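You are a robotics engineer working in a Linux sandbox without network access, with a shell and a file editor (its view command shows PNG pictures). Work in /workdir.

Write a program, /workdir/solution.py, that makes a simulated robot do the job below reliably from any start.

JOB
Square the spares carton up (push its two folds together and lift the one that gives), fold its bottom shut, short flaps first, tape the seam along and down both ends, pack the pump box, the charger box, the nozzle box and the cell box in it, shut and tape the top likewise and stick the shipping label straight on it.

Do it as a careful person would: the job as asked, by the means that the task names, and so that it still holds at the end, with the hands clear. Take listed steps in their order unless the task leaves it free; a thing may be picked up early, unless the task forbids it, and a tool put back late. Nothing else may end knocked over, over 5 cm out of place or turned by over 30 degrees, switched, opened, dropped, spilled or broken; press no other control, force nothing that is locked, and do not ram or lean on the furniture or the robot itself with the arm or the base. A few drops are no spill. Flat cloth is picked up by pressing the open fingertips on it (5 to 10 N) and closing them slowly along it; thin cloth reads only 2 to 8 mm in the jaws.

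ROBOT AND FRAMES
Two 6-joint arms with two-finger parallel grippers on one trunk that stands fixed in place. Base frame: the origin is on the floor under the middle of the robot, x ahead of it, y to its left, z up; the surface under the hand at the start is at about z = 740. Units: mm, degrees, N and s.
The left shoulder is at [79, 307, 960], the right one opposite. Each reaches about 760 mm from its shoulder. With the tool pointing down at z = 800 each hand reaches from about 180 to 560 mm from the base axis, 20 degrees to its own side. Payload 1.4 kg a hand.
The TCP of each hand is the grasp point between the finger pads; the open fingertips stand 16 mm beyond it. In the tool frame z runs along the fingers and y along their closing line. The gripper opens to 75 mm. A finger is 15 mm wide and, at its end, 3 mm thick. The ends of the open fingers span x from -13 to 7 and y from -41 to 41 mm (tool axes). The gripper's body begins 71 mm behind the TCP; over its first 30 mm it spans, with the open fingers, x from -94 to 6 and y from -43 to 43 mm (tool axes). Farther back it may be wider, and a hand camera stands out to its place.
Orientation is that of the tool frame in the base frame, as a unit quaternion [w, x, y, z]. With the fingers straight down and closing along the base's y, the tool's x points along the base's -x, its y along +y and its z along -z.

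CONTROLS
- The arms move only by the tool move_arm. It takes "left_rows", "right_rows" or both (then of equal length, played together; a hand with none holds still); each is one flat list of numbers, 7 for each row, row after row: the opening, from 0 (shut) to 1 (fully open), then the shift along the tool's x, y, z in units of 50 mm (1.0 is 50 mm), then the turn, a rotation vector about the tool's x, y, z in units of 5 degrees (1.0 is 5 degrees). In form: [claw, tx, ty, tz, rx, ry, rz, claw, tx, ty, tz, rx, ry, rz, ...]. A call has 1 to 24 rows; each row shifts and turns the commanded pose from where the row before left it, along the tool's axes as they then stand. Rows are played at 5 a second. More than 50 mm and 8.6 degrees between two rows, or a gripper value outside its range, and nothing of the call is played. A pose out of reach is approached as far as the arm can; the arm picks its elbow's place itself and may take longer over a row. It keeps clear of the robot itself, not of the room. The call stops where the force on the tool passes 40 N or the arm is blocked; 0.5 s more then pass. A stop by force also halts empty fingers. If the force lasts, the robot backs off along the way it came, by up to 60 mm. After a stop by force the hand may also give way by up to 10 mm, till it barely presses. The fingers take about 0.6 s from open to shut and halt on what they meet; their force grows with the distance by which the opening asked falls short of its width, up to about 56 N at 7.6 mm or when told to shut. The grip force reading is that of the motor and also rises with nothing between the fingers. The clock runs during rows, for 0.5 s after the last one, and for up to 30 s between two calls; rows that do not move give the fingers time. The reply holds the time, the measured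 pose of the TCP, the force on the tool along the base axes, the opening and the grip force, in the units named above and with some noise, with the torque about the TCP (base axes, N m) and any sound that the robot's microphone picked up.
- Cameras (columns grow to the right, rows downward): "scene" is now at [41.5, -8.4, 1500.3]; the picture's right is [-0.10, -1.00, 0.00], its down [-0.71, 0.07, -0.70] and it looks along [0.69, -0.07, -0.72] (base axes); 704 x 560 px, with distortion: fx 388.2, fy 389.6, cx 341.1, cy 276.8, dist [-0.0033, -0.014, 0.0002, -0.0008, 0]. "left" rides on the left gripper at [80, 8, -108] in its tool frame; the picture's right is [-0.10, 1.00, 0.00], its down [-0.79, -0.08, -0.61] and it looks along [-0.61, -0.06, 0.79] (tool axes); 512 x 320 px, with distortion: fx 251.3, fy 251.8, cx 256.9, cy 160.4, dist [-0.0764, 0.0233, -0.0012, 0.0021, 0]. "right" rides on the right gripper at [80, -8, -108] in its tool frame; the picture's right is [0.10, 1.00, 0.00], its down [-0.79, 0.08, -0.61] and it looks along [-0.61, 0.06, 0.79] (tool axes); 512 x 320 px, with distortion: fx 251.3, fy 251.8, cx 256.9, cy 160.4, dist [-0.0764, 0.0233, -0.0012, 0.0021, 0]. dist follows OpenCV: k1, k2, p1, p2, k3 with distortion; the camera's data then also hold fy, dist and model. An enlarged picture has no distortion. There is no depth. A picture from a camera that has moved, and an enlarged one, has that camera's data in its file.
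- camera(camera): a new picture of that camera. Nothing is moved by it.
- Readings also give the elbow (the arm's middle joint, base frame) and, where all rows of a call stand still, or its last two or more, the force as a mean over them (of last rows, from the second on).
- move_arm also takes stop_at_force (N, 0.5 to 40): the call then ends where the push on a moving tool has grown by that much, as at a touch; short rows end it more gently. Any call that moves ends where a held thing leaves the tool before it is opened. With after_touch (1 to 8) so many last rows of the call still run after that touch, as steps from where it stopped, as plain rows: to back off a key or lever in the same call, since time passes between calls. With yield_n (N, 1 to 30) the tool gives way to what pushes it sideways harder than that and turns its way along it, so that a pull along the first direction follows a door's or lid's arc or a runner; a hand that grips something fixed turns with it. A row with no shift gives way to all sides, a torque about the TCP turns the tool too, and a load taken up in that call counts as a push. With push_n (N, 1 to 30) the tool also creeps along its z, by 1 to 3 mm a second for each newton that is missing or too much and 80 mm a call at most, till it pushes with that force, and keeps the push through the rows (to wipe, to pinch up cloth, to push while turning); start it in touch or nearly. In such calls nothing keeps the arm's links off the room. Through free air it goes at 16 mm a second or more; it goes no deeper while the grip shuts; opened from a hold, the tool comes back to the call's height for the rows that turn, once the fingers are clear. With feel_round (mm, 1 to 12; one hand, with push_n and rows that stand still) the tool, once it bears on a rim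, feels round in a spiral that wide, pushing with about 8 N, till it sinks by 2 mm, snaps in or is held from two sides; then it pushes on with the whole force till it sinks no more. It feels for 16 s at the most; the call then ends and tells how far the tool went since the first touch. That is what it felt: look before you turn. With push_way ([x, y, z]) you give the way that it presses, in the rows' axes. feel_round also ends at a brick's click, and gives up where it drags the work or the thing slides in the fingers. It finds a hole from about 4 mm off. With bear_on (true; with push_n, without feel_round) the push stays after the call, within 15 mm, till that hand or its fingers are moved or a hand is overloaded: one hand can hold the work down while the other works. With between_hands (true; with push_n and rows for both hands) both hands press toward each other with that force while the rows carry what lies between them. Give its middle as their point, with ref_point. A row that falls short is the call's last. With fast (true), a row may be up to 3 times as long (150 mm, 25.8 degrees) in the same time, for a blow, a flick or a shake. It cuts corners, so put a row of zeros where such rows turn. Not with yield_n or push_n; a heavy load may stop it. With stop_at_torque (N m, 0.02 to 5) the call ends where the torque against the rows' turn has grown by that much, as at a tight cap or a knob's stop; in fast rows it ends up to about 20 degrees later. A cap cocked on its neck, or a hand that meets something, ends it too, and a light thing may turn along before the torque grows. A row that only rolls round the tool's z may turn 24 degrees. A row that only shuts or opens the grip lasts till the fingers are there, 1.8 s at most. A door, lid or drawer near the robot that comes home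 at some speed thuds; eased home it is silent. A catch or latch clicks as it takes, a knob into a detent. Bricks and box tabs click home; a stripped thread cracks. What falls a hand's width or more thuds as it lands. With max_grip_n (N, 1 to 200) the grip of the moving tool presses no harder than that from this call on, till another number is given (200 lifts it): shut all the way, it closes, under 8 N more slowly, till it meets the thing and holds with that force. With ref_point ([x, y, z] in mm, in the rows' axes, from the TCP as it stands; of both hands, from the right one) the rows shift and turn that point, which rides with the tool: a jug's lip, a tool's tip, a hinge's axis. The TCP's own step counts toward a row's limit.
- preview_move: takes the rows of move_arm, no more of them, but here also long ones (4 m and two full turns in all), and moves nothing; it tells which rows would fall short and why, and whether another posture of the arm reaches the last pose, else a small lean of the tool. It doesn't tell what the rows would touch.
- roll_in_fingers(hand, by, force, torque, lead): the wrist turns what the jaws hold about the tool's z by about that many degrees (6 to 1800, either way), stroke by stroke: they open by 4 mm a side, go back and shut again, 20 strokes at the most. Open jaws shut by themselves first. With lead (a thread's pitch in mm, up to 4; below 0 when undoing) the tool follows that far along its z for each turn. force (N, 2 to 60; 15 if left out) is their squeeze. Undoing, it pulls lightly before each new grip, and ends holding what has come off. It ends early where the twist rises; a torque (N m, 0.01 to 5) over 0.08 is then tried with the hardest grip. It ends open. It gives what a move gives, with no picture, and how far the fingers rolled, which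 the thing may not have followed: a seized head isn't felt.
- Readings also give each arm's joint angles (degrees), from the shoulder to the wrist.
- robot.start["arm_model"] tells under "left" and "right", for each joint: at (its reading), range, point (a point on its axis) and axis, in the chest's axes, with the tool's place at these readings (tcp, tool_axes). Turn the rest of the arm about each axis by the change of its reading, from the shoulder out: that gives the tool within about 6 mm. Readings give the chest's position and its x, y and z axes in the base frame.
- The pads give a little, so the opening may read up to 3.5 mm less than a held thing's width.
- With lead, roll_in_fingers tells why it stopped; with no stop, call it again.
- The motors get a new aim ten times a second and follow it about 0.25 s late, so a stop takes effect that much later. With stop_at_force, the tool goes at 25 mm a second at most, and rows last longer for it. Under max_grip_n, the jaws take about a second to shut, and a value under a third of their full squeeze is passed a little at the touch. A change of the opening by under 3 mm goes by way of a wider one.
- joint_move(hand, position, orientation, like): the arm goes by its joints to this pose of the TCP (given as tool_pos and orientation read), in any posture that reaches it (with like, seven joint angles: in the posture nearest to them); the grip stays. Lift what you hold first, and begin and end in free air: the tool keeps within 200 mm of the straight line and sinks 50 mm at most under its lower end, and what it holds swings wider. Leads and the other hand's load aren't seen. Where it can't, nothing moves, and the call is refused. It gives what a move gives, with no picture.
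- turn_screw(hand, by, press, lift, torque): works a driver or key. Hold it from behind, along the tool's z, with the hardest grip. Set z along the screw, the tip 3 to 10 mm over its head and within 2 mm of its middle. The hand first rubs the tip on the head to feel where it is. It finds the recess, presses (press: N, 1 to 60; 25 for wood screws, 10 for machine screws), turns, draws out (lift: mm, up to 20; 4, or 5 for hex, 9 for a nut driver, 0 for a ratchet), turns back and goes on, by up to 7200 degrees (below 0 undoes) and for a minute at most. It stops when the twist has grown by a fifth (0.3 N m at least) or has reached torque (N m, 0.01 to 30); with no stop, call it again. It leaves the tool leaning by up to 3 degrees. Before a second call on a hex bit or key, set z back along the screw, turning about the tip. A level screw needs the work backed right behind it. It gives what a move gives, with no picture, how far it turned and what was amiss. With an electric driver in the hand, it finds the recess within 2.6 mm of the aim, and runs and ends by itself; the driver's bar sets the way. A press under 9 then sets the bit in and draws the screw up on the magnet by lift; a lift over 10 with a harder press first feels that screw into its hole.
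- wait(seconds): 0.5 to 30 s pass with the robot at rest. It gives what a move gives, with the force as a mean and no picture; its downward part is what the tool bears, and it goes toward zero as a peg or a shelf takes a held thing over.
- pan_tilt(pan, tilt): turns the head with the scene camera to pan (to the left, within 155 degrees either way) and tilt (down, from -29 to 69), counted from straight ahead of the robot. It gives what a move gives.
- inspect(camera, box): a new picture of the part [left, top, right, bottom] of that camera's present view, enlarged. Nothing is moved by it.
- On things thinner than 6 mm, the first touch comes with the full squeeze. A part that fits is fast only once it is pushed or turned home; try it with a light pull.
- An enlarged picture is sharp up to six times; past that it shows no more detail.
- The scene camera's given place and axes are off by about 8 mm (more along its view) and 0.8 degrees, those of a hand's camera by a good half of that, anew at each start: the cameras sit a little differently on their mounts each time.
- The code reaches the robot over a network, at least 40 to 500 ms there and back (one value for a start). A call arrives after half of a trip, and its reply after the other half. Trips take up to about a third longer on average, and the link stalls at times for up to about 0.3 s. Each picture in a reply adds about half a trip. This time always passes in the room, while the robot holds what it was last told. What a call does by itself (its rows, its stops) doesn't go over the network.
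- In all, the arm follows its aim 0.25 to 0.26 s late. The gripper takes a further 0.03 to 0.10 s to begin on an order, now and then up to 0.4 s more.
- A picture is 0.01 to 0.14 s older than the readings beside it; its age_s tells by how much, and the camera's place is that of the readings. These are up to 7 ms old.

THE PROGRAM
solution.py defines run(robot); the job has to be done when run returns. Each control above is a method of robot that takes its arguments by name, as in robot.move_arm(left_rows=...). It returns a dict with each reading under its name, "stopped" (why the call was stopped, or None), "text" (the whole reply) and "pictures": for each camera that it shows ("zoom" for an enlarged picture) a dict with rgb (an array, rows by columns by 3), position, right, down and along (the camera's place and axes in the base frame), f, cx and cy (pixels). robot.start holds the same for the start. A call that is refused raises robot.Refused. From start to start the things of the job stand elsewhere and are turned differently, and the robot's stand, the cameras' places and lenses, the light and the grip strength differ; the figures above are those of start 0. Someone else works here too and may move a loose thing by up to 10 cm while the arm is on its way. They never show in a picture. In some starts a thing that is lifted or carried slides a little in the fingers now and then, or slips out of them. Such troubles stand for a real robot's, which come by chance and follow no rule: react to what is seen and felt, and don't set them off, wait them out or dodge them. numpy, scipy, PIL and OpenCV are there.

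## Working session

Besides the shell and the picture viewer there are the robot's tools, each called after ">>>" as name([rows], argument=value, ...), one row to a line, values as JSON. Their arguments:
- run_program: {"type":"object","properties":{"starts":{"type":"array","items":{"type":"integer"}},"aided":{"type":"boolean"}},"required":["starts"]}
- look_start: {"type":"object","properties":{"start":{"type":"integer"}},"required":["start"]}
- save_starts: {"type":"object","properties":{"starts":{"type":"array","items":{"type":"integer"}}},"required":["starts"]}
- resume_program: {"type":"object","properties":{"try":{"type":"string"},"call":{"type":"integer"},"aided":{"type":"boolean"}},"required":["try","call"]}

Start 0 reads:
t: 0.0
left_tool_pos: [297.2, 406.3, 994.4]
left_orientation: [0.0, 0.0, 1.0, 0.004]
left_contact_force: [-0.1, 0.8, -0.1]
left_wrist_torque: [-0.03, 0.01, -0.02]
left_grip_width: 75.0
left_grasp_force: 0.1
left_joint angles: [-20.4, 6.0, 0.0, 95.0, 78.8, 90.5, -20.4]
left_elbow: [105.1, 317.1, 1222.9]
right_tool_pos: [316.4, -235.6, 994.3]
right_orientation: [-0.002, 0.001, 1.0, 0.002]
right_contact_force: [-0.2, 0.1, 0.7]
right_wrist_torque: [0.02, -0.01, 0.0]
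right_grip_width: 75.0
right_grasp_force: 0.1
right_joint angles: [12.0, 7.8, 0.0, 93.1, 79.3, 89.8, 12.1]
right_elbow: [114.1, -287.9, 1222.0]
chest position: [-0.1, -0.1, 960.0]
chest axes: [[1.0, 0.0, 0.0], [0.0, 1.0, 0.0], [0.0, 0.0, 1.0]]
head pan, tilt: [-5.5, 45.9]
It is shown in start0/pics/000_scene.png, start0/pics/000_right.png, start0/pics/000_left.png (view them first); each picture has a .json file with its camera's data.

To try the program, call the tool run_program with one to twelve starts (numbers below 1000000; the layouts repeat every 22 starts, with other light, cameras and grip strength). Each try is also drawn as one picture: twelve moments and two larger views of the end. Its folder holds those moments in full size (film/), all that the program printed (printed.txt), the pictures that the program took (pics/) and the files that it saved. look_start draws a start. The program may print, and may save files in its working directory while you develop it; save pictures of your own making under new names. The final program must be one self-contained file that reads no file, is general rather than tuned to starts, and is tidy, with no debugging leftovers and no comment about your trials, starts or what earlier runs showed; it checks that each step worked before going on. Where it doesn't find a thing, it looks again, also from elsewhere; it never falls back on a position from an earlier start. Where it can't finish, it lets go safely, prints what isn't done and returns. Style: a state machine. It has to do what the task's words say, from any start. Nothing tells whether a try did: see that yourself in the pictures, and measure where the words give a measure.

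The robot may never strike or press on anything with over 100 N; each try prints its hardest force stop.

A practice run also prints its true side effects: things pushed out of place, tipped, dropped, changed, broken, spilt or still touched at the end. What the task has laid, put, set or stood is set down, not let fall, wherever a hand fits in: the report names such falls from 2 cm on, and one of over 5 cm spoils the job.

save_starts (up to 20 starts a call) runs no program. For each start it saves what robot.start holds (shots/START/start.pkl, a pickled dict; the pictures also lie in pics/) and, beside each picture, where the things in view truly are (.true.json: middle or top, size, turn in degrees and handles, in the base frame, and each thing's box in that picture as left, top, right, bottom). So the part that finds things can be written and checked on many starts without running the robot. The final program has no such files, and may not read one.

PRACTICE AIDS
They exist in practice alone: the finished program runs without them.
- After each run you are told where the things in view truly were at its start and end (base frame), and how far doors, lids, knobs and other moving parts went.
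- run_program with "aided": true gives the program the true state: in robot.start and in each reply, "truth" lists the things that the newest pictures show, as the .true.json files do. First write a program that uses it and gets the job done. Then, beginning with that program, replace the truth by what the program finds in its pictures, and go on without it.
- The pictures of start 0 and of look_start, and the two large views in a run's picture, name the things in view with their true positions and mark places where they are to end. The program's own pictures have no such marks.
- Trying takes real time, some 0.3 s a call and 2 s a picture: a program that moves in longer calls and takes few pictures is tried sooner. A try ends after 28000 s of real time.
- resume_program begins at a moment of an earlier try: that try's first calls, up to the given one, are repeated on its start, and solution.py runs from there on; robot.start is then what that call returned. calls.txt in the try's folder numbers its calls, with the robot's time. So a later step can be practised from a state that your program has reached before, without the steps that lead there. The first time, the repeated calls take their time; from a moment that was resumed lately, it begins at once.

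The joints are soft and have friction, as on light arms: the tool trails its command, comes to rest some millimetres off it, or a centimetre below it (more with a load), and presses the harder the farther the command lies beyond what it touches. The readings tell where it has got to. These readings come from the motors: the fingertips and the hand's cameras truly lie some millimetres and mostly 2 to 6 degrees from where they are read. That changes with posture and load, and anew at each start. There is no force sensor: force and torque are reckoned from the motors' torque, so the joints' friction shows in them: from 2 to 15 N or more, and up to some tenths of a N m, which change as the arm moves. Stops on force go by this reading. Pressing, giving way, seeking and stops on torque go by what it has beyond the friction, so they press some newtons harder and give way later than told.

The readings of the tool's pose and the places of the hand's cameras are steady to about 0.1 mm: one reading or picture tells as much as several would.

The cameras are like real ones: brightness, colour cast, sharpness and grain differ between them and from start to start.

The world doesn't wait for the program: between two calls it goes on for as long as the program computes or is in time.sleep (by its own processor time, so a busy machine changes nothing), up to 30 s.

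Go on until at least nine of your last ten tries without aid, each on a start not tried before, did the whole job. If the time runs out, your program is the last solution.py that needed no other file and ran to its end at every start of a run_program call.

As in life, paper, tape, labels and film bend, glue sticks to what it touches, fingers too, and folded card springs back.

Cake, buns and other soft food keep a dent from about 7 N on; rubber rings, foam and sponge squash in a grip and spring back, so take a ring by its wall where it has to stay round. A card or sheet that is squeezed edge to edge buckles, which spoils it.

```bash
cd /workdir; ls -laR . | head -50; cat start0/pics/*.json; nproc; free -g; python3 -V
```

```text
.:
total 16
drwxr-xr-x  4 agent agent 4096 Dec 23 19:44 .
drwxr-xr-x 22 root  root  4096 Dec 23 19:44 ..
drwxr-xr-x  2 agent agent 4096 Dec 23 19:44 pics
drwxr-xr-x  3 agent agent 4096 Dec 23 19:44 start0

./pics:
total 8
drwxr-xr-x 2 agent agent 4096 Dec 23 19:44 .
drwxr-xr-x 4 agent agent 4096 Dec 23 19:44 ..

./start0:
total 12
drwxr-xr-x 3 agent agent 4096 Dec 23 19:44 .
drwxr-xr-x 4 agent agent 4096 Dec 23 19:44 ..
drwxr-xr-x 2 agent agent 4096 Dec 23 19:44 pics

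./start0/pics:
total 1028
drwxr-xr-x 2 agent agent   4096 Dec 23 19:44 .
drwxr-xr-x 3 agent agent   4096 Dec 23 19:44 ..
-rw-r--r-- 1 agent agent    275 Jan  1  1970 000_left.json
-rw-r--r-- 1 agent agent 231339 Jan  1  1970 000_left.png
-rw-r--r-- 1 agent agent    275 Jan  1  1970 000_right.json
-rw-r--r-- 1 agent agent 215269 Jan  1  1970 000_right.png
-rw-r--r-- 1 agent agent    273 Jan  1  1970 000_scene.json
-rw-r--r-- 1 agent agent 581097 Jan  1  1970 000_scene.png
{"position": [217.2, 412.1, 1101.9], "right": [0.0984, 0.9951, 0.0105], "down": [0.7862, -0.0843, 0.6123], "along": [0.6102, -0.052, -0.7906], "f": 251.3, "cx": 256.9, "cy": 160.4, "fy": 251.8, "dist": [-0.0764, 0.0233, -0.0012, 0.0021, 0], "model": "radial", "age_s": 0.103}{"position": [234.8, -244.1, 1102.8], "right": [-0.096, 0.9954, 0.0042], "down": [0.7888, 0.0735, 0.6102], "along": [0.6071, 0.0619, -0.7922], "f": 251.3, "cx": 256.9, "cy": 160.4, "fy": 251.8, "dist": [-0.0764, 0.0233, -0.0012, 0.0021, 0], "model": "radial", "age_s": 0.093}{"position": [41.5, -8.4, 1500.3], "right": [-0.0955, -0.9954, 0.0], "down": [-0.7149, 0.0686, -0.6959], "along": [0.6927, -0.0664, -0.7182], "f": 388.2, "cx": 341.1, "cy": 276.8, "fy": 389.6, "dist": [-0.0033, -0.014, 0.0002, -0.0008, 0], "model": "radial", "age_s": 0.11}2
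               total        used        free      shared  buff/cache   available
Mem:               3           0           3           0           0           3
Swap:              0           0           0
Python 3.13.15
```

View /workdir/start0/pics/000_scene.png

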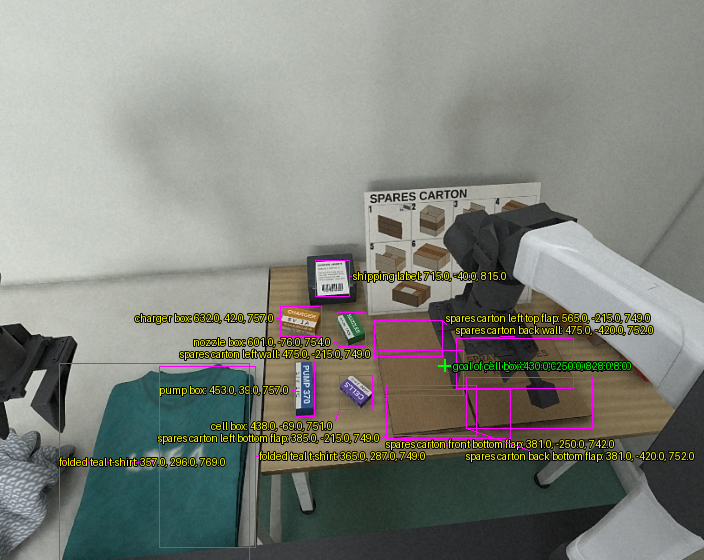

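View /workdir/start0/pics/000_right.png

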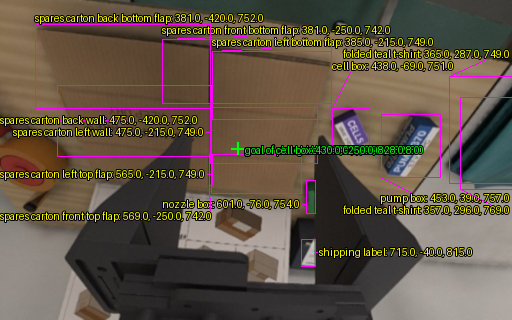

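View /workdir/start0/pics/000_left.png

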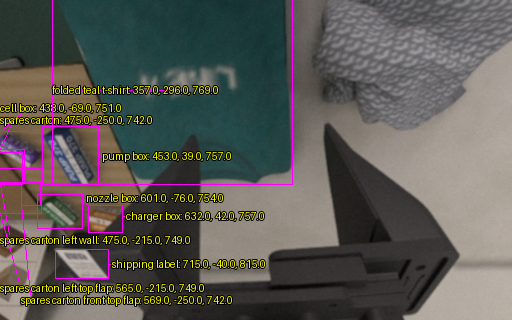

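>>> save_starts(starts=[0,1,2,3,4,5,6,7,8,9,10])

```text
shots/0: start.pkl, pics/000_scene.true.json, pics/000_right.true.json, pics/000_left.true.json
shots/1: start.pkl, pics/000_scene.true.json, pics/000_right.true.json, pics/000_left.true.json
shots/2: start.pkl, pics/000_scene.true.json, pics/000_right.true.json, pics/000_left.true.json
shots/3: start.pkl, pics/000_scene.true.json, pics/000_right.true.json, pics/000_left.true.json
shots/4: start.pkl, pics/000_scene.true.json, pics/000_right.true.json, pics/000_left.true.json
shots/5: start.pkl, pics/000_scene.true.json, pics/000_right.true.json, pics/000_left.true.json
shots/6: start.pkl, pics/000_scene.true.json, pics/000_right.true.json, pics/000_left.true.json
shots/7: start.pkl, pics/000_scene.true.json, pics/000_right.true.json, pics/000_left.true.json
shots/8: start.pkl, pics/000_scene.true.json, pics/000_right.true.json, pics/000_left.true.json
shots/9: start.pkl, pics/000_scene.true.json, pics/000_right.true.json, pics/000_left.true.json
shots/10: start.pkl, pics/000_scene.true.json, pics/000_right.true.json, pics/000_left.true.json
```

>>> look_start(start=1)

```text
t: 0.0
left_tool_pos: [275.3, 188.1, 1008.6]
left_orientation: [-0.005, 0.001, 1.0, 0.004]
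left_contact_force: [0.1, -0.4, -0.6]
left_wrist_torque: [0.01, 0.0, -0.01]
left_grip_width: 75.0
left_grasp_force: 0.1
left_joint angles: [23.5, 3.2, 0.0, 95.0, 82.6, 90.2, 23.4]
left_elbow: [91.9, 285.9, 1224.0]
right_tool_pos: [322.5, -84.0, 954.9]
right_orientation: [-0.001, -0.001, 1.0, -0.001]
right_contact_force: [1.0, -0.9, -0.3]
right_wrist_torque: [-0.01, 0.03, 0.02]
right_grip_width: 75.0
right_grasp_force: 0.1
right_joint angles: [35.1, 23.1, 0.0, 82.4, 74.6, 90.0, 35.1]
right_elbow: [160.9, -229.0, 1203.0]
chest position: [0.1, -0.1, 959.9]
chest axes: [[1.0, 0.0, 0.0], [0.0, 1.0, 0.0], [0.0, 0.0, 1.0]]
head pan, tilt: [3.1, 57.5]
pictures: runs/002_start1/pics/000_scene.png, runs/002_start1/pics/000_right.png, runs/002_start1/pics/000_left.png
```

```bash
cd /workdir; ls -R shots/0; python3 -c "
import json,pickle
d=json.load(open('shots/0/pics/000_scene.true.json'))
for t in (d if isinstance(d,list) else d.items()): print(t)
s=pickle.load(open('shots/0/start.pkl','rb'))
for k,v in s.items():
    if k!='pictures': print(k,':',v)
"
```

```text
shots/0:
pics
start.pkl

shots/0/pics:
000_left.json
000_left.png
000_left.true.json
000_right.json
000_right.png
000_right.true.json
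000_scene.json
000_scene.png
000_scene.true.json
('time_s', 0.0)
('things', [{'name': 'spares carton', 'centre': [475.0, -250.0, 742.0], 'size': [240.0, 101.0, 4.0], 'yaw': -90.0, 'tilt': 0, 'foot_top_z': [740.0, 743.0]}, {'name': 'pump box', 'centre': [453.0, 39.0, 757.0], 'size': [105.0, 36.0, 34.0], 'yaw': 179.0, 'tilt': 0, 'foot_top_z': [740.0, 774.0], 'box': [295, 361, 314, 416]}, {'name': 'spares carton inside', 'top': [430.0, -250.0, 828.0], 'size': [228.0, 158.0], 'yaw': -90.0}, {'name': 'charger box', 'centre': [632.0, 42.0, 757.0], 'size': [85.0, 46.0, 34.0], 'yaw': -110.0, 'tilt': 0, 'foot_top_z': [740.0, 774.0], 'box': [280, 306, 321, 336]}, {'name': 'nozzle box', 'centre': [601.0, -76.0, 754.0], 'size': [70.0, 44.0, 28.0], 'yaw': -162.0, 'tilt': 0, 'foot_top_z': [740.0, 768.0], 'box': [337, 312, 365, 346]}, {'name': 'cell box', 'centre': [438.0, -69.0, 751.0], 'size': [60.0, 36.0, 22.0], 'yaw': 41.0, 'tilt': 0, 'foot_top_z': [740.0, 762.0], 'box': [339, 375, 372, 409]}, {'name': 'shipping label', 'centre': [715.0, -40.0, 815.0], 'size': [76.0, 114.0, 0.0], 'yaw': -90.0, 'tilt': 0, 'foot_top_z': [814.0, 816.0], 'box': [315, 260, 349, 296]}, {'name': 'folded teal t-shirt', 'centre': [357.0, 296.0, 769.0], 'size': [286.0, 372.0, 20.0], 'yaw': -89.0, 'tilt': 0, 'foot_top_z': [756.0, 781.0], 'box': [59, 363, 249, 567]}, {'name': 'spares carton left bottom flap', 'centre': [385.0, -215.0, 749.0], 'handles': [[350.0, -242.0, 750.0]], 'moves': 'turns', 'axis': [0.0, -1.0, 0.03], 'pivot': [428.0, -215.0, 749.0], 'now': 0.0, 'shut_open': [90.0, 0.0], 'box': [386, 385, 476, 435]}, {'name': 'spares carton front bottom flap', 'centre': [381.0, -250.0, 742.0], 'handles': [[346.0, -211.0, 742.0]], 'moves': 'turns', 'axis': [0.0, 1.0, 0.0], 'pivot': [424.0, -250.0, 742.0],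 'now': 0.0, 'shut_open': [90.0, 0.0], 'box': [386, 389, 510, 438]}, {'name': 'folded teal t-shirt', 'centre': [365.0, 287.0, 749.0], 'size': [286.0, 372.0, 20.0], 'yaw': -91.0, 'tilt': 0, 'foot_top_z': [736.0, 762.0], 'box': [159, 366, 255, 547]}, {'name': 'spares carton left wall', 'centre': [475.0, -215.0, 749.0], 'moves': 'turns', 'axis': [-1.0, 0.0, 0.0], 'pivot': [475.0, -300.0, 750.0], 'now': 2.0, 'shut_open': [90.0, 0.0], 'box': [377, 350, 463, 395]}, {'name': 'spares carton back bottom flap', 'centre': [381.0, -420.0, 752.0], 'handles': [[346.0, -459.0, 752.0]], 'moves': 'turns', 'axis': [0.0, -1.0, 0.0], 'pivot': [424.0, -420.0, 752.0], 'now': 0.0, 'shut_open': [90.0, 0.0], 'box': [466, 377, 592, 428]}, {'name': 'spares carton back wall', 'centre': [475.0, -420.0, 752.0], 'moves': 'turns', 'axis': [-1.0, 0.0, 0.0], 'pivot': [475.0, -540.0, 750.0], 'now': 178.0, 'shut_open': [90.0, 0.0], 'box': [456, 338, 573, 388]}, {'name': 'spares carton left top flap', 'centre': [565.0, -215.0, 749.0], 'handles': [[600.0, -215.0, 749.0]], 'moves': 'turns', 'axis': [0.0, 1.0, -0.03], 'pivot': [522.0, -215.0, 749.0], 'now': 0.0, 'shut_open': [90.0, 0.0], 'box': [374, 320, 442, 356]}, {'name': 'spares carton front top flap', 'centre': [569.0, -250.0, 742.0], 'handles': [[604.0, -250.0, 742.0]], 'moves': 'turns', 'axis': [0.0, -1.0, 0.0], 'pivot': [526.0, -250.0, 742.0], 'now': 0.0, 'shut_open': [90.0, 0.0]}])
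stopped : None
text : t: 0.0
left_tool_pos: [297.2, 406.3, 994.4]
left_orientation: [0.0, 0.0, 1.0, 0.004]
left_contact_force: [-0.1, 0.8, -0.1]
left_wrist_torque: [-0.03, 0.01, -0.02]
left_grip_width: 75.0
left_grasp_force: 0.1
left_joint angles: [-20.4, 6.0, 0.0, 95.0, 78.8, 90.5, -20.4]
left_elbow: [105.1, 317.1, 1222.9]
right_tool_pos: [316.4, -235.6, 994.3]
right_orientation: [-0.002, 0.001, 1.0, 0.002]
right_contact_force: [-0.2, 0.1, 0.7]
right_wrist_torque: [0.02, -0.01, 0.0]
right_grip_width: 75.0
right_grasp_force: 0.1
right_joint angles: [12.0, 7.8, 0.0, 93.1, 79.3, 89.8, 12.1]
right_elbow: [114.1, -287.9, 1222.0]
chest position: [-0.1, -0.1, 960.0]
chest axes: [[1.0, 0.0, 0.0], [0.0, 1.0, 0.0], [0.0, 0.0, 1.0]]
head pan, tilt: [-5.5, 45.9]
t : 0.0
left_tool_pos : [297.2, 406.3, 994.4]
left_orientation : [0.0, 0.0, 1.0, 0.004]
left_contact_force : [-0.1, 0.8, -0.1]
left_wrist_torque : [-0.03, 0.01, -0.02]
left_grip_width : 75.0
left_grasp_force : 0.1
left_joint angles : [-20.4, 6.0, 0.0, 95.0, 78.8, 90.5, -20.4]
left_elbow : [105.1, 317.1, 1222.9]
right_tool_pos : [316.4, -235.6, 994.3]
right_orientation : [-0.002, 0.001, 1.0, 0.002]
right_contact_force : [-0.2, 0.1, 0.7]
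right_wrist_torque : [0.02, -0.01, 0.0]
right_grip_width : 75.0
right_grasp_force : 0.1
right_joint angles : [12.0, 7.8, 0.0, 93.1, 79.3, 89.8, 12.1]
right_elbow : [114.1, -287.9, 1222.0]
chest position : [-0.1, -0.1, 960.0]
chest axes : [[1.0, 0.0, 0.0], [0.0, 1.0, 0.0], [0.0, 0.0, 1.0]]
head pan, tilt : [-5.5, 45.9]
arm_model : {'left': {'at': [-20.39, 6.02, 0.0, 94.97, 78.79, 90.49, -20.42], 'range': [[-148.0, 173.0], [-88.0, 118.0], [0.0, 0.0], [2.0, 175.0], [-88.0, 88.0], [2.0, 178.0], [-118.0, 118.0]], 'point': [[60.0, 300.0, -40.9], [78.8, 306.9, 0.0], [78.8, 306.9, 0.0], [104.7, 316.6, 262.5], [340.9, 404.3, 274.7], [378.1, 418.2, 200.9], [341.1, 404.8, 165.4]], 'axis': [[0.0, 0.0, -1.0], [-0.3483, 0.9374, 0.0], [0.0, 0.0, 0.0], [-0.3483, 0.9374, 0.0], [-0.3483, 0.9374, 0.0], [0.9374, 0.3483, 0.0039], [-0.0007, -0.0094, 1.0]], 'slides': [False, False, False, False, False, False, False], 'tcp': [297.2, 406.1, 34.4], 'tool_axes': [[-1.0, 0.0007, -0.0006], [0.0007, 1.0, 0.0094], [0.0007, 0.0094, -1.0]]}, 'right': {'at': [12.0, 7.77, 0.0, 93.09, 79.28, 89.79, 12.08], 'range': [[-148.0, 173.0], [-88.0, 118.0], [0.0, 0.0], [2.0, 175.0], [-88.0, 88.0], [2.0, 178.0], [-118.0, 118.0]], 'point': [[60.0, -300.0, -40.9], [79.6, -295.8, 0.0], [79.6, -295.8, 0.0], [114.5, -288.4, 261.6], [360.9, -236.0, 274.3], [399.3, -227.9, 200.2], [360.6, -236.0, 165.0]], 'axis': [[0.0, 0.0, 1.0], [-0.2079, 0.9782, 0.0], [0.0, 0.0, 0.0], [-0.2079, 0.9782, 0.0], [-0.2079, 0.9782, 0.0], [-0.9782, -0.2079, 0.0025], [-0.0032, 0.0031, -1.0]], 'slides': [False, False, False, False, False, False, False], 'tcp': [316.2, -235.5, 34.2], 'tool_axes': [[-1.0, 0.0014, 0.0032], [0.0014, 1.0, 0.0031], [-0.0032, 0.0031, -1.0]]}}
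```

View /workdir/runs/002_start1/pics/000_scene.png

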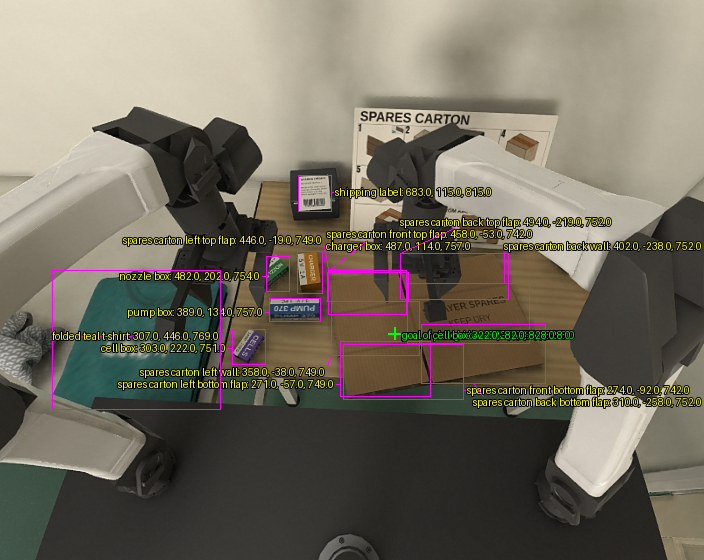

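>>> save_starts(starts=[11,12,13,14,15,16,17,18,19,20,21])

```text
shots/11: start.pkl, pics/000_scene.true.json, pics/000_right.true.json, pics/000_left.true.json
shots/12: start.pkl, pics/000_scene.true.json, pics/000_right.true.json, pics/000_left.true.json
shots/13: start.pkl, pics/000_scene.true.json, pics/000_right.true.json, pics/000_left.true.json
shots/14: start.pkl, pics/000_scene.true.json, pics/000_right.true.json, pics/000_left.true.json
shots/15: start.pkl, pics/000_scene.true.json, pics/000_right.true.json, pics/000_left.true.json
shots/16: start.pkl, pics/000_scene.true.json, pics/000_right.true.json, pics/000_left.true.json
shots/17: start.pkl, pics/000_scene.true.json, pics/000_right.true.json, pics/000_left.true.json
shots/18: start.pkl, pics/000_scene.true.json, pics/000_right.true.json, pics/000_left.true.json
shots/19: start.pkl, pics/000_scene.true.json, pics/000_right.true.json, pics/000_left.true.json
shots/20: start.pkl, pics/000_scene.true.json, pics/000_right.true.json, pics/000_left.true.json
shots/21: start.pkl, pics/000_scene.true.json, pics/000_right.true.json, pics/000_left.true.json
```

```bash
cd /workdir; python3 -c "
import json,pickle,numpy as np
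from PIL import Image
ims=[]
for i in range(22):
    s=pickle.load(open(f'shots/{i}/start.pkl','rb'))
    ims.append(s['pictures']['scene']['rgb'])
    th={}
    for c in ['scene','left','right']:
        for t in json.load(open(f'shots/{i}/pics/000_{c}.true.json'))['things']: th[t['name']]=t
    print(i, s['head pan, tilt'], s['left_tool_pos'], s['right_tool_pos'])
    for n,t in th.items():
        if 'flap' in n or 'wall' in n: continue
        print('   ',n,t.get('centre',t.get('top')),t.get('size'),t.get('yaw'))
for k in range(2):
    a=ims[k*12:k*12+12]
    while len(a)<12:a.append(a[0]*0)
    m=np.vstack([np.hstack(a[j*4:j*4+4]) for j in range(3)])
    Image.fromarray(m).resize((2000,1193)).save(f'/tmp/m{k}.png')
"
```

```text
0 [-5.5, 45.9] [297.2, 406.3, 994.4] [316.4, -235.6, 994.3]
    spares carton [475.0, -250.0, 742.0] [240.0, 101.0, 4.0] -90.0
    pump box [453.0, 39.0, 757.0] [105.0, 36.0, 34.0] 179.0
    spares carton inside [430.0, -250.0, 828.0] [228.0, 158.0] -90.0
    charger box [632.0, 42.0, 757.0] [85.0, 46.0, 34.0] -110.0
    nozzle box [601.0, -76.0, 754.0] [70.0, 44.0, 28.0] -162.0
    cell box [438.0, -69.0, 751.0] [60.0, 36.0, 22.0] 41.0
    shipping label [715.0, -40.0, 815.0] [76.0, 114.0, 0.0] -90.0
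    folded teal t-shirt [365.0, 287.0, 749.0] [286.0, 372.0, 20.0] -91.0
1 [3.1, 57.5] [275.3, 188.1, 1008.6] [322.5, -84.0, 954.9]
    spares carton [366.0, -72.0, 742.0] [240.0, 101.0, 4.0] -78.0
    pump box [389.0, 134.0, 757.0] [105.0, 36.0, 34.0] 94.0
    spares carton inside [322.0, -82.0, 828.0] [228.0, 158.0] -78.0
    charger box [487.0, 114.0, 757.0] [85.0, 46.0, 34.0] -169.0
    nozzle box [482.0, 202.0, 754.0] [70.0, 44.0, 28.0] 139.0
    cell box [303.0, 222.0, 751.0] [60.0, 36.0, 22.0] 156.0
    shipping label [683.0, 115.0, 815.0] [76.0, 114.0, 0.0] -83.0
    folded teal t-shirt [307.0, 446.0, 769.0] [286.0, 372.0, 20.0] -89.0
2 [-28.7, 64.1] [289.8, 421.1, 953.2] [326.4, -220.2, 955.4]
    spares carton [475.0, -200.0, 742.0] [240.0, 101.0, 4.0] -90.0
    pump box [365.0, 12.0, 757.0] [105.0, 36.0, 34.0] -88.0
    spares carton inside [430.0, -200.0, 828.0] [228.0, 158.0] -90.0
    charger box [526.0, -37.0, 757.0] [85.0, 46.0, 34.0] -163.0
    nozzle box [481.0, 88.0, 754.0] [70.0, 44.0, 28.0] 75.0
    cell box [428.0, -34.0, 751.0] [60.0, 36.0, 22.0] -80.0
    shipping label [715.0, 10.0, 815.0] [76.0, 114.0, 0.0] -90.0
    folded teal t-shirt [365.0, 337.0, 749.0] [286.0, 372.0, 20.0] -91.0
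3 [1.2, 53.9] [282.9, 431.9, 953.5] [321.5, -230.4, 1011.4]
    spares carton [475.0, -200.0, 742.0] [240.0, 101.0, 4.0] -90.0
    pump box [365.0, 12.0, 757.0] [105.0, 36.0, 34.0] -88.0
    spares carton inside [430.0, -200.0, 828.0] [228.0, 158.0] -90.0
    charger box [609.0, 28.0, 757.0] [85.0, 46.0, 34.0] 12.0
    nozzle box [499.0, 85.0, 754.0] [70.0, 44.0, 28.0] 136.0
    cell box [581.0, 108.0, 751.0] [60.0, 36.0, 22.0] 103.0
    shipping label [715.0, 10.0, 815.0] [76.0, 114.0, 0.0] -90.0
    folded teal t-shirt [365.0, 337.0, 749.0] [286.0, 372.0, 20.0] -91.0
4 [-8.5, 60.5] [314.5, 108.5, 955.7] [345.4, -237.6, 1001.1]
    spares carton [346.0, -161.0, 742.0] [240.0, 101.0, 4.0] -79.0
    pump box [272.0, 39.0, 757.0] [105.0, 36.0, 34.0] -68.0
    spares carton inside [302.0, -169.0, 828.0] [228.0, 158.0] -79.0
    charger box [419.0, 122.0, 757.0] [85.0, 46.0, 34.0] -94.0
    nozzle box [417.0, 27.0, 754.0] [70.0, 44.0, 28.0] 23.0
    cell box [304.0, 132.0, 751.0] [60.0, 36.0, 22.0] 8.0
    shipping label [610.0, 112.0, 815.0] [76.0, 114.0, 0.0] -112.0
    carton leaflet [635.0, -226.0, 873.0] [420.0, 193.0, 265.0] -91.0
5 [-9.0, 54.0] [307.4, 132.5, 955.6] [297.0, -152.7, 979.8]
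    spares carton [476.0, -155.0, 742.0] [240.0, 101.0, 4.0] -78.0
    pump box [446.0, 77.0, 757.0] [105.0, 36.0, 34.0] -155.0
    spares carton inside [433.0, -165.0, 828.0] [228.0, 158.0] -78.0
    charger box [613.0, 42.0, 757.0] [85.0, 46.0, 34.0] -143.0
    nozzle box [620.0, 143.0, 754.0] [70.0, 44.0, 28.0] -100.0
    cell box [541.0, 159.0, 751.0] [60.0, 36.0, 22.0] -22.0
    shipping label [789.0, 113.0, 815.0] [76.0, 114.0, 0.0] -88.0
    folded teal t-shirt [415.0, 387.0, 749.0] [286.0, 372.0, 20.0] -91.0
6 [4.2, 50.1] [257.3, 469.5, 980.0] [313.2, -114.8, 955.7]
    spares carton [518.0, -122.0, 742.0] [240.0, 101.0, 4.0] -94.0
    pump box [439.0, 80.0, 757.0] [105.0, 36.0, 34.0] 39.0
    spares carton inside [474.0, -120.0, 828.0] [228.0, 158.0] -94.0
    charger box [633.0, 194.0, 757.0] [85.0, 46.0, 34.0] -26.0
    nozzle box [587.0, 93.0, 754.0] [70.0, 44.0, 28.0] 65.0
    cell box [483.0, 203.0, 751.0] [60.0, 36.0, 22.0] 35.0
    shipping label [745.0, 181.0, 815.0] [76.0, 114.0, 0.0] -97.0
    folded teal t-shirt [415.0, 437.0, 749.0] [286.0, 372.0, 20.0] -91.0
7 [-16.9, 64.3] [271.0, 451.9, 976.9] [306.4, -129.2, 1010.2]
    spares carton [485.0, -156.0, 742.0] [240.0, 101.0, 4.0] -90.0
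    pump box [362.0, 126.0, 757.0] [105.0, 36.0, 34.0] -85.0
    spares carton inside [440.0, -156.0, 828.0] [228.0, 158.0] -90.0
    charger box [546.0, 121.0, 757.0] [85.0, 46.0, 34.0] 160.0
    nozzle box [429.0, 11.0, 754.0] [70.0, 44.0, 28.0] 168.0
    cell box [443.0, 107.0, 751.0] [60.0, 36.0, 22.0] 118.0
    shipping label [703.0, 136.0, 815.0] [76.0, 114.0, 0.0] -119.0
    folded teal t-shirt [365.0, 387.0, 749.0] [286.0, 372.0, 20.0] -91.0
8 [-9.6, 55.2] [302.7, 394.8, 954.7] [305.4, -249.7, 955.6]
    spares carton [404.0, -274.0, 742.0] [240.0, 101.0, 4.0] -86.0
    pump box [347.0, -13.0, 757.0] [105.0, 36.0, 34.0] 74.0
    spares carton inside [360.0, -278.0, 828.0] [228.0, 158.0] -86.0
    charger box [539.0, -60.0, 757.0] [85.0, 46.0, 34.0] -71.0
    nozzle box [573.0, 29.0, 754.0] [70.0, 44.0, 28.0] 173.0
    cell box [432.0, -56.0, 751.0] [60.0, 36.0, 22.0] 47.0
    shipping label [731.0, 32.0, 815.0] [76.0, 114.0, 0.0] -89.0
    folded teal t-shirt [365.0, 287.0, 749.0] [286.0, 372.0, 20.0] -91.0
9 [-11.1, 56.7] [284.0, 429.6, 959.4] [319.6, -230.7, 955.5]
    pump box [515.0, -22.0, 757.0] [105.0, 36.0, 34.0] -8.0
    spares carton inside [454.0, -201.0, 828.0] [228.0, 158.0] -95.0
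    charger box [648.0, -14.0, 757.0] [85.0, 46.0, 34.0] 31.0
    nozzle box [414.0, 59.0, 754.0] [70.0, 44.0, 28.0] -49.0
    cell box [587.0, 92.0, 751.0] [60.0, 36.0, 22.0] -128.0
    shipping label [773.0, 66.0, 815.0] [76.0, 114.0, 0.0] -94.0
    folded teal t-shirt [415.0, 337.0, 749.0] [286.0, 372.0, 20.0] -91.0
10 [2.5, 48.6] [324.8, 526.3, 956.2] [297.8, -150.5, 1004.5]
    pump box [433.0, 227.0, 757.0] [105.0, 36.0, 34.0] -172.0
    spares carton inside [437.0, -133.0, 828.0] [228.0, 158.0] -89.0
    charger box [617.0, 149.0, 757.0] [85.0, 46.0, 34.0] 107.0
    nozzle box [447.0, 84.0, 754.0] [70.0, 44.0, 28.0] -84.0
    cell box [374.0, 46.0, 751.0] [60.0, 36.0, 22.0] -9.0
    shipping label [708.0, 193.0, 815.0] [76.0, 114.0, 0.0] -88.0
    folded teal t-shirt [365.0, 437.0, 749.0] [286.0, 372.0, 20.0] -91.0
11 [8.8, 54.8] [328.5, 218.0, 980.3] [268.4, -51.3, 955.3]
    spares carton [446.0, -67.0, 742.0] [240.0, 101.0, 4.0] -93.0
    pump box [380.0, 151.0, 757.0] [105.0, 36.0, 34.0] -86.0
    spares carton inside [402.0, -65.0, 828.0] [228.0, 158.0] -93.0
    charger box [372.0, 266.0, 757.0] [85.0, 46.0, 34.0] 177.0
    nozzle box [568.0, 101.0, 754.0] [70.0, 44.0, 28.0] 37.0
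    cell box [487.0, 194.0, 751.0] [60.0, 36.0, 22.0] -74.0
    shipping label [677.0, 198.0, 815.0] [76.0, 114.0, 0.0] -91.0
    folded teal t-shirt [365.0, 487.0, 749.0] [286.0, 372.0, 20.0] -91.0
12 [-5.7, 57.5] [300.3, 553.7, 955.5] [322.5, -83.9, 955.2]
    spares carton [497.0, -66.0, 742.0] [240.0, 101.0, 4.0] -93.0
    pump box [363.0, 169.0, 757.0] [105.0, 36.0, 34.0] -81.0
    spares carton inside [453.0, -64.0, 828.0] [228.0, 158.0] -93.0
    charger box [581.0, 155.0, 757.0] [85.0, 46.0, 34.0] 156.0
    nozzle box [454.0, 225.0, 754.0] [70.0, 44.0, 28.0] 50.0
    cell box [429.0, 115.0, 751.0] [60.0, 36.0, 22.0] -75.0
    shipping label [714.0, 208.0, 815.0] [76.0, 114.0, 0.0] -80.0
    folded teal t-shirt [365.0, 487.0, 749.0] [286.0, 372.0, 20.0] -91.0
13 [-2.6, 54.2] [314.8, 116.8, 955.5] [310.0, -123.6, 955.6]
    spares carton [475.0, -150.0, 742.0] [240.0, 101.0, 4.0] -90.0
    pump box [458.0, 46.0, 757.0] [105.0, 36.0, 34.0] -168.0
    spares carton inside [430.0, -150.0, 828.0] [228.0, 158.0] -90.0
    charger box [600.0, 108.0, 757.0] [85.0, 46.0, 34.0] -92.0
    nozzle box [491.0, 140.0, 754.0] [70.0, 44.0, 28.0] -174.0
    cell box [398.0, 154.0, 751.0] [60.0, 36.0, 22.0] 172.0
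    shipping label [715.0, 60.0, 815.0] [76.0, 114.0, 0.0] -90.0
    folded teal t-shirt [365.0, 387.0, 749.0] [286.0, 372.0, 20.0] -91.0
14 [-3.3, 54.3] [346.6, 503.9, 954.0] [333.3, -210.1, 955.4]
    pump box [415.0, 69.0, 757.0] [105.0, 36.0, 34.0] -79.0
    spares carton inside [430.0, -150.0, 828.0] [228.0, 158.0] -90.0
    charger box [602.0, 46.0, 757.0] [85.0, 46.0, 34.0] 127.0
    nozzle box [491.0, 30.0, 754.0] [70.0, 44.0, 28.0] 74.0
    cell box [488.0, 152.0, 751.0] [60.0, 36.0, 22.0] 69.0
    shipping label [715.0, 60.0, 815.0] [76.0, 114.0, 0.0] -90.0
    folded teal t-shirt [365.0, 387.0, 749.0] [286.0, 372.0, 20.0] -91.0
15 [-7.4, 55.1] [322.7, 86.9, 955.9] [350.4, -181.2, 955.1]
    spares carton [475.0, -200.0, 742.0] [240.0, 101.0, 4.0] -90.0
    pump box [365.0, 12.0, 757.0] [105.0, 36.0, 34.0] -88.0
    spares carton inside [430.0, -200.0, 828.0] [228.0, 158.0] -90.0
    charger box [568.0, 108.0, 757.0] [85.0, 46.0, 34.0] 78.0
    nozzle box [623.0, 2.0, 754.0] [70.0, 44.0, 28.0] -68.0
    cell box [437.0, 34.0, 751.0] [60.0, 36.0, 22.0] 118.0
    shipping label [715.0, 10.0, 815.0] [76.0, 114.0, 0.0] -90.0
    folded teal t-shirt [365.0, 337.0, 749.0] [286.0, 372.0, 20.0] -91.0
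16 [-7.6, 56.0] [318.9, 93.9, 956.1] [349.3, -181.6, 955.0]
    spares carton [475.0, -200.0, 742.0] [240.0, 101.0, 4.0] -90.0
    pump box [369.0, 65.0, 757.0] [105.0, 36.0, 34.0] 38.0
    spares carton inside [430.0, -200.0, 828.0] [228.0, 158.0] -90.0
    charger box [505.0, 108.0, 757.0] [85.0, 46.0, 34.0] 38.0
    nozzle box [580.0, -51.0, 754.0] [70.0, 44.0, 28.0] 1.0
    cell box [604.0, 51.0, 751.0] [60.0, 36.0, 22.0] -140.0
    shipping label [715.0, 10.0, 815.0] [76.0, 114.0, 0.0] -90.0
    folded teal t-shirt [365.0, 337.0, 749.0] [286.0, 372.0, 20.0] -91.0
17 [-7.4, 62.7] [283.8, 176.0, 1001.9] [311.7, -118.2, 955.6]
    spares carton [328.0, -101.0, 742.0] [240.0, 101.0, 4.0] -90.0
    pump box [280.0, 138.0, 757.0] [105.0, 36.0, 34.0] -121.0
    spares carton inside [283.0, -101.0, 828.0] [228.0, 158.0] -90.0
    charger box [456.0, 62.0, 757.0] [85.0, 46.0, 34.0] 167.0
    nozzle box [468.0, 203.0, 754.0] [70.0, 44.0, 28.0] 171.0
    cell box [380.0, 177.0, 751.0] [60.0, 36.0, 22.0] 54.0
    shipping label [609.0, 188.0, 815.0] [76.0, 114.0, 0.0] -85.0
    carton leaflet [629.0, -168.0, 873.0] [420.0, 193.0, 265.0] -92.0
18 [-4.0, 56.0] [347.5, 187.8, 955.3] [319.2, -100.4, 955.4]
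    spares carton [425.0, -50.0, 742.0] [240.0, 101.0, 4.0] -90.0
    pump box [311.0, 191.0, 757.0] [105.0, 36.0, 34.0] 59.0
    spares carton inside [380.0, -50.0, 828.0] [228.0, 158.0] -90.0
    charger box [534.0, 256.0, 757.0] [85.0, 46.0, 34.0] 55.0
    nozzle box [419.0, 256.0, 754.0] [70.0, 44.0, 28.0] 120.0
    cell box [472.0, 149.0, 751.0] [60.0, 36.0, 22.0] -112.0
    shipping label [665.0, 160.0, 815.0] [76.0, 114.0, 0.0] -90.0
    folded teal t-shirt [307.0, 496.0, 769.0] [286.0, 372.0, 20.0] -89.0
19 [-8.5, 58.9] [261.9, 78.9, 1017.6] [332.7, -212.5, 957.1]
    spares carton [425.0, -200.0, 742.0] [240.0, 101.0, 4.0] -90.0
    pump box [318.0, 107.0, 757.0] [105.0, 36.0, 34.0] 148.0
    spares carton inside [380.0, -200.0, 828.0] [228.0, 158.0] -90.0
    charger box [556.0, -24.0, 757.0] [85.0, 46.0, 34.0] -179.0
    nozzle box [468.0, -1.0, 754.0] [70.0, 44.0, 28.0] -90.0
    cell box [390.0, 12.0, 751.0] [60.0, 36.0, 22.0] -95.0
    shipping label [665.0, 10.0, 815.0] [76.0, 114.0, 0.0] -90.0
    folded teal t-shirt [307.0, 346.0, 769.0] [286.0, 372.0, 20.0] -89.0
20 [-6.4, 62.4] [290.1, 420.8, 1012.6] [303.6, -251.5, 989.8]
    spares carton [476.0, -236.0, 742.0] [240.0, 101.0, 4.0] -88.0
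    pump box [367.0, -11.0, 757.0] [105.0, 36.0, 34.0] -69.0
    spares carton inside [432.0, -238.0, 828.0] [228.0, 158.0] -88.0
    charger box [395.0, 98.0, 757.0] [85.0, 46.0, 34.0] -12.0
    nozzle box [549.0, 91.0, 754.0] [70.0, 44.0, 28.0] 108.0
    cell box [529.0, -37.0, 751.0] [60.0, 36.0, 22.0] -131.0
    shipping label [654.0, 93.0, 815.0] [76.0, 114.0, 0.0] -99.0
    folded teal t-shirt [365.0, 337.0, 749.0] [286.0, 372.0, 20.0] -91.0
21 [4.0, 53.3] [353.8, 176.5, 955.5] [301.9, -140.9, 998.3]
    spares carton [525.0, -100.0, 742.0] [240.0, 101.0, 4.0] -90.0
    pump box [388.0, 175.0, 757.0] [105.0, 36.0, 34.0] -94.0
    spares carton inside [480.0, -100.0, 828.0] [228.0, 158.0] -90.0
    charger box [671.0, 106.0, 757.0] [85.0, 46.0, 34.0] -120.0
    nozzle box [568.0, 151.0, 754.0] [70.0, 44.0, 28.0] 22.0
    cell box [504.0, 62.0, 751.0] [60.0, 36.0, 22.0] 119.0
    shipping label [765.0, 110.0, 815.0] [76.0, 114.0, 0.0] -90.0
    folded teal t-shirt [415.0, 437.0, 749.0] [286.0, 372.0, 20.0] -91.0
```

View /tmp/m0.png

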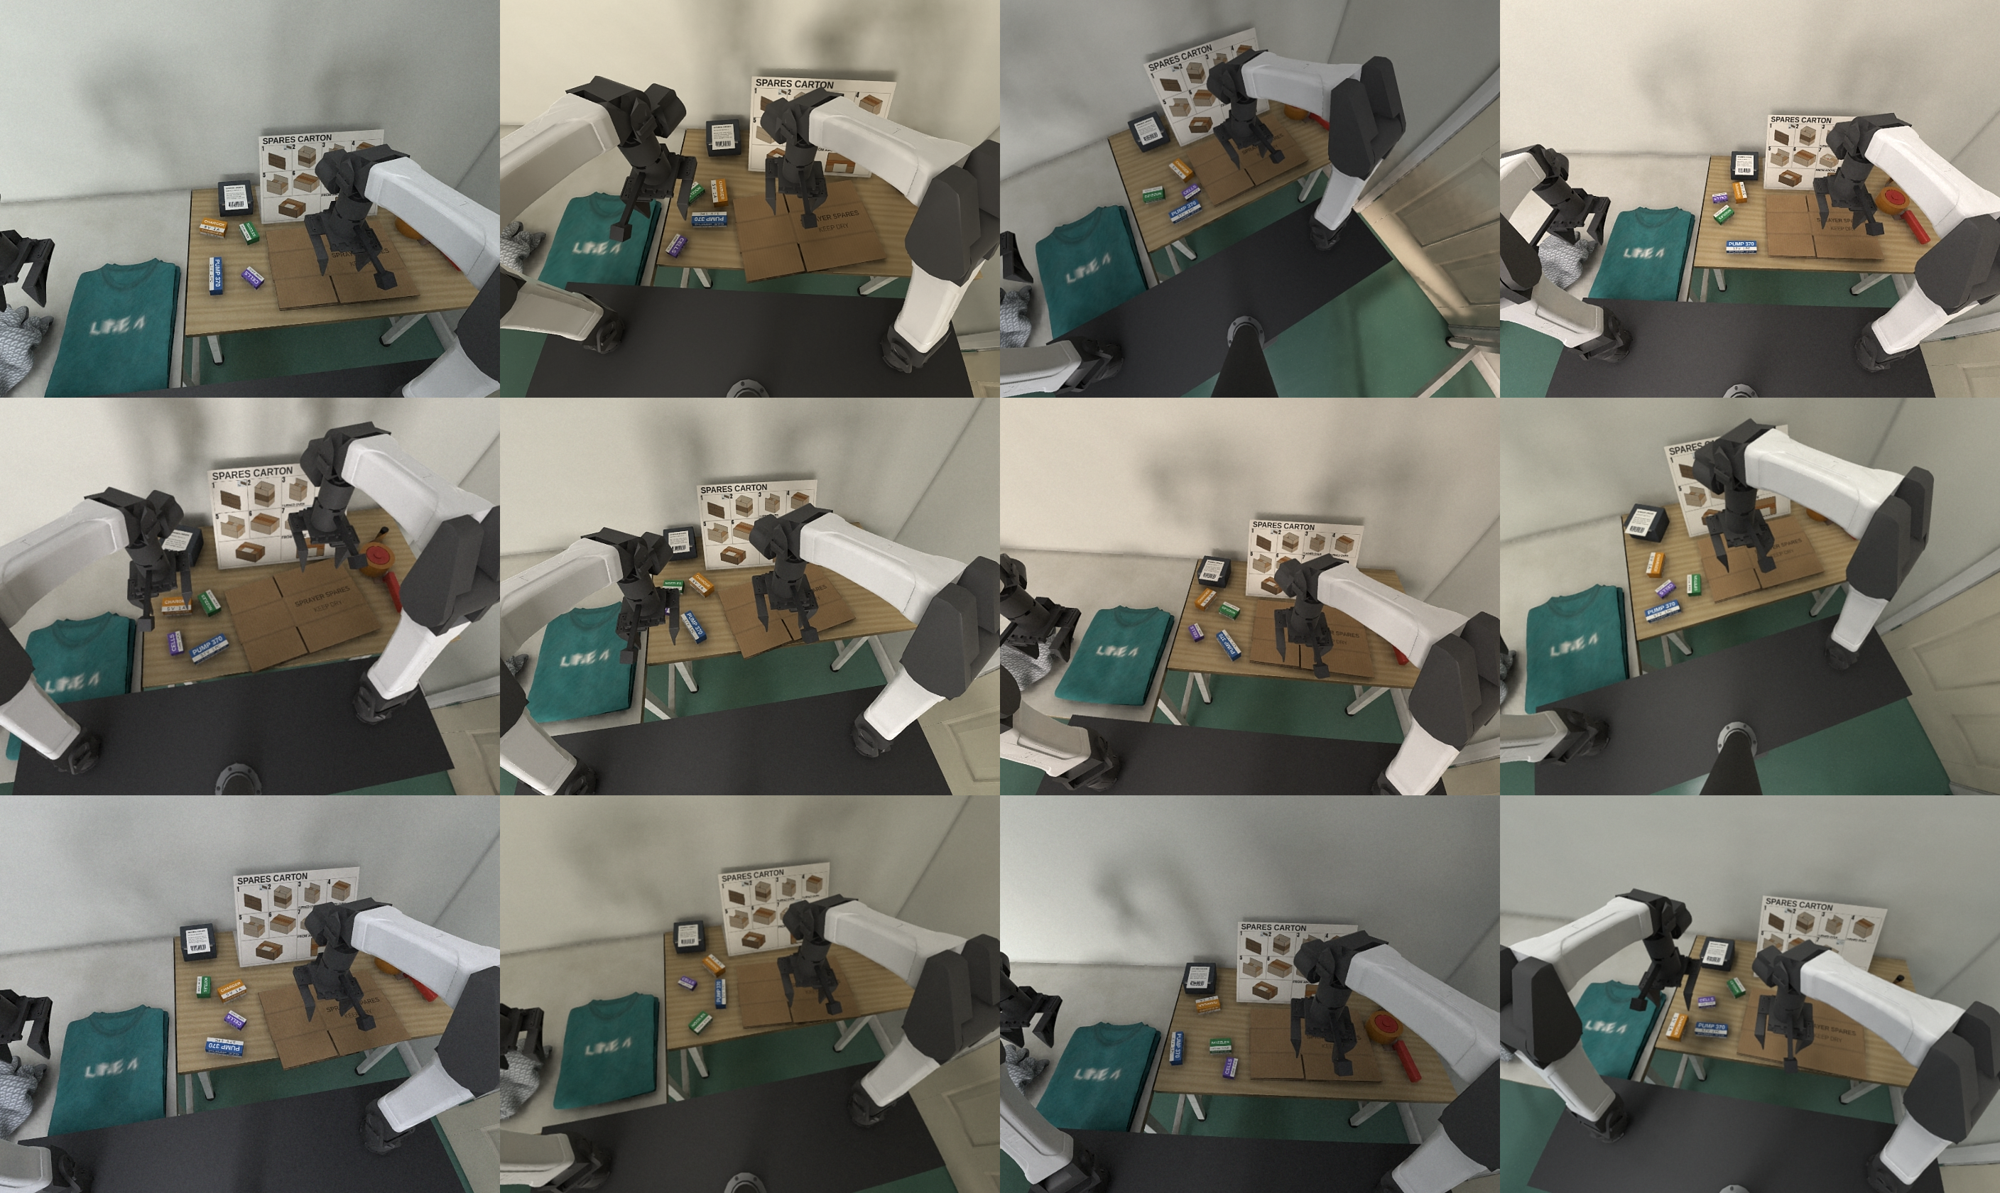

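```bash
cd /workdir; cat > solution.py <<'EOF'
import numpy as np, pickle
from scipy.spatial.transform import Rotation as Rot
def R_of(q): return Rot.from_quat([q[1],q[2],q[3],q[0]]).as_matrix()
def run(robot):
    s=robot.start
    rows={}
    for h,tgt in (('left',[200,520,1050]),('right',[130,-560,1050])):
        p=np.array(s[h+'_tool_pos']);R=R_of(s[h+'_orientation'])
        d=R.T@(np.array(tgt)-p)/50/12
        rows[h]=[1,*d,0,0,0]*12
    r=robot.move_arm(left_rows=rows['left'],right_rows=rows['right'])
    print(r['text'],r.keys(),r['pictures'].keys())
    r=robot.pan_tilt(pan=-25,tilt=50)
    print(r['text'],r['pictures'].keys())
    r=robot.camera(camera='scene')
    print(r['text'])
    for t in r['truth']['things'] if isinstance(r['truth'],dict) else r['truth']: print(t)
    pickle.dump(r,open('r1.pkl','wb'))
    r=robot.inspect(camera='scene',box=[220,130,460,300])
    print(r['text'],{k:(v if k!='rgb' else v.shape) for k,v in r['pictures']['zoom'].items()})
    r=robot.inspect(camera='scene',box=[400,200,640,400])
    r=robot.inspect(camera='scene',box=[120,200,280,330])
EOF
```

```text
(no output)
```

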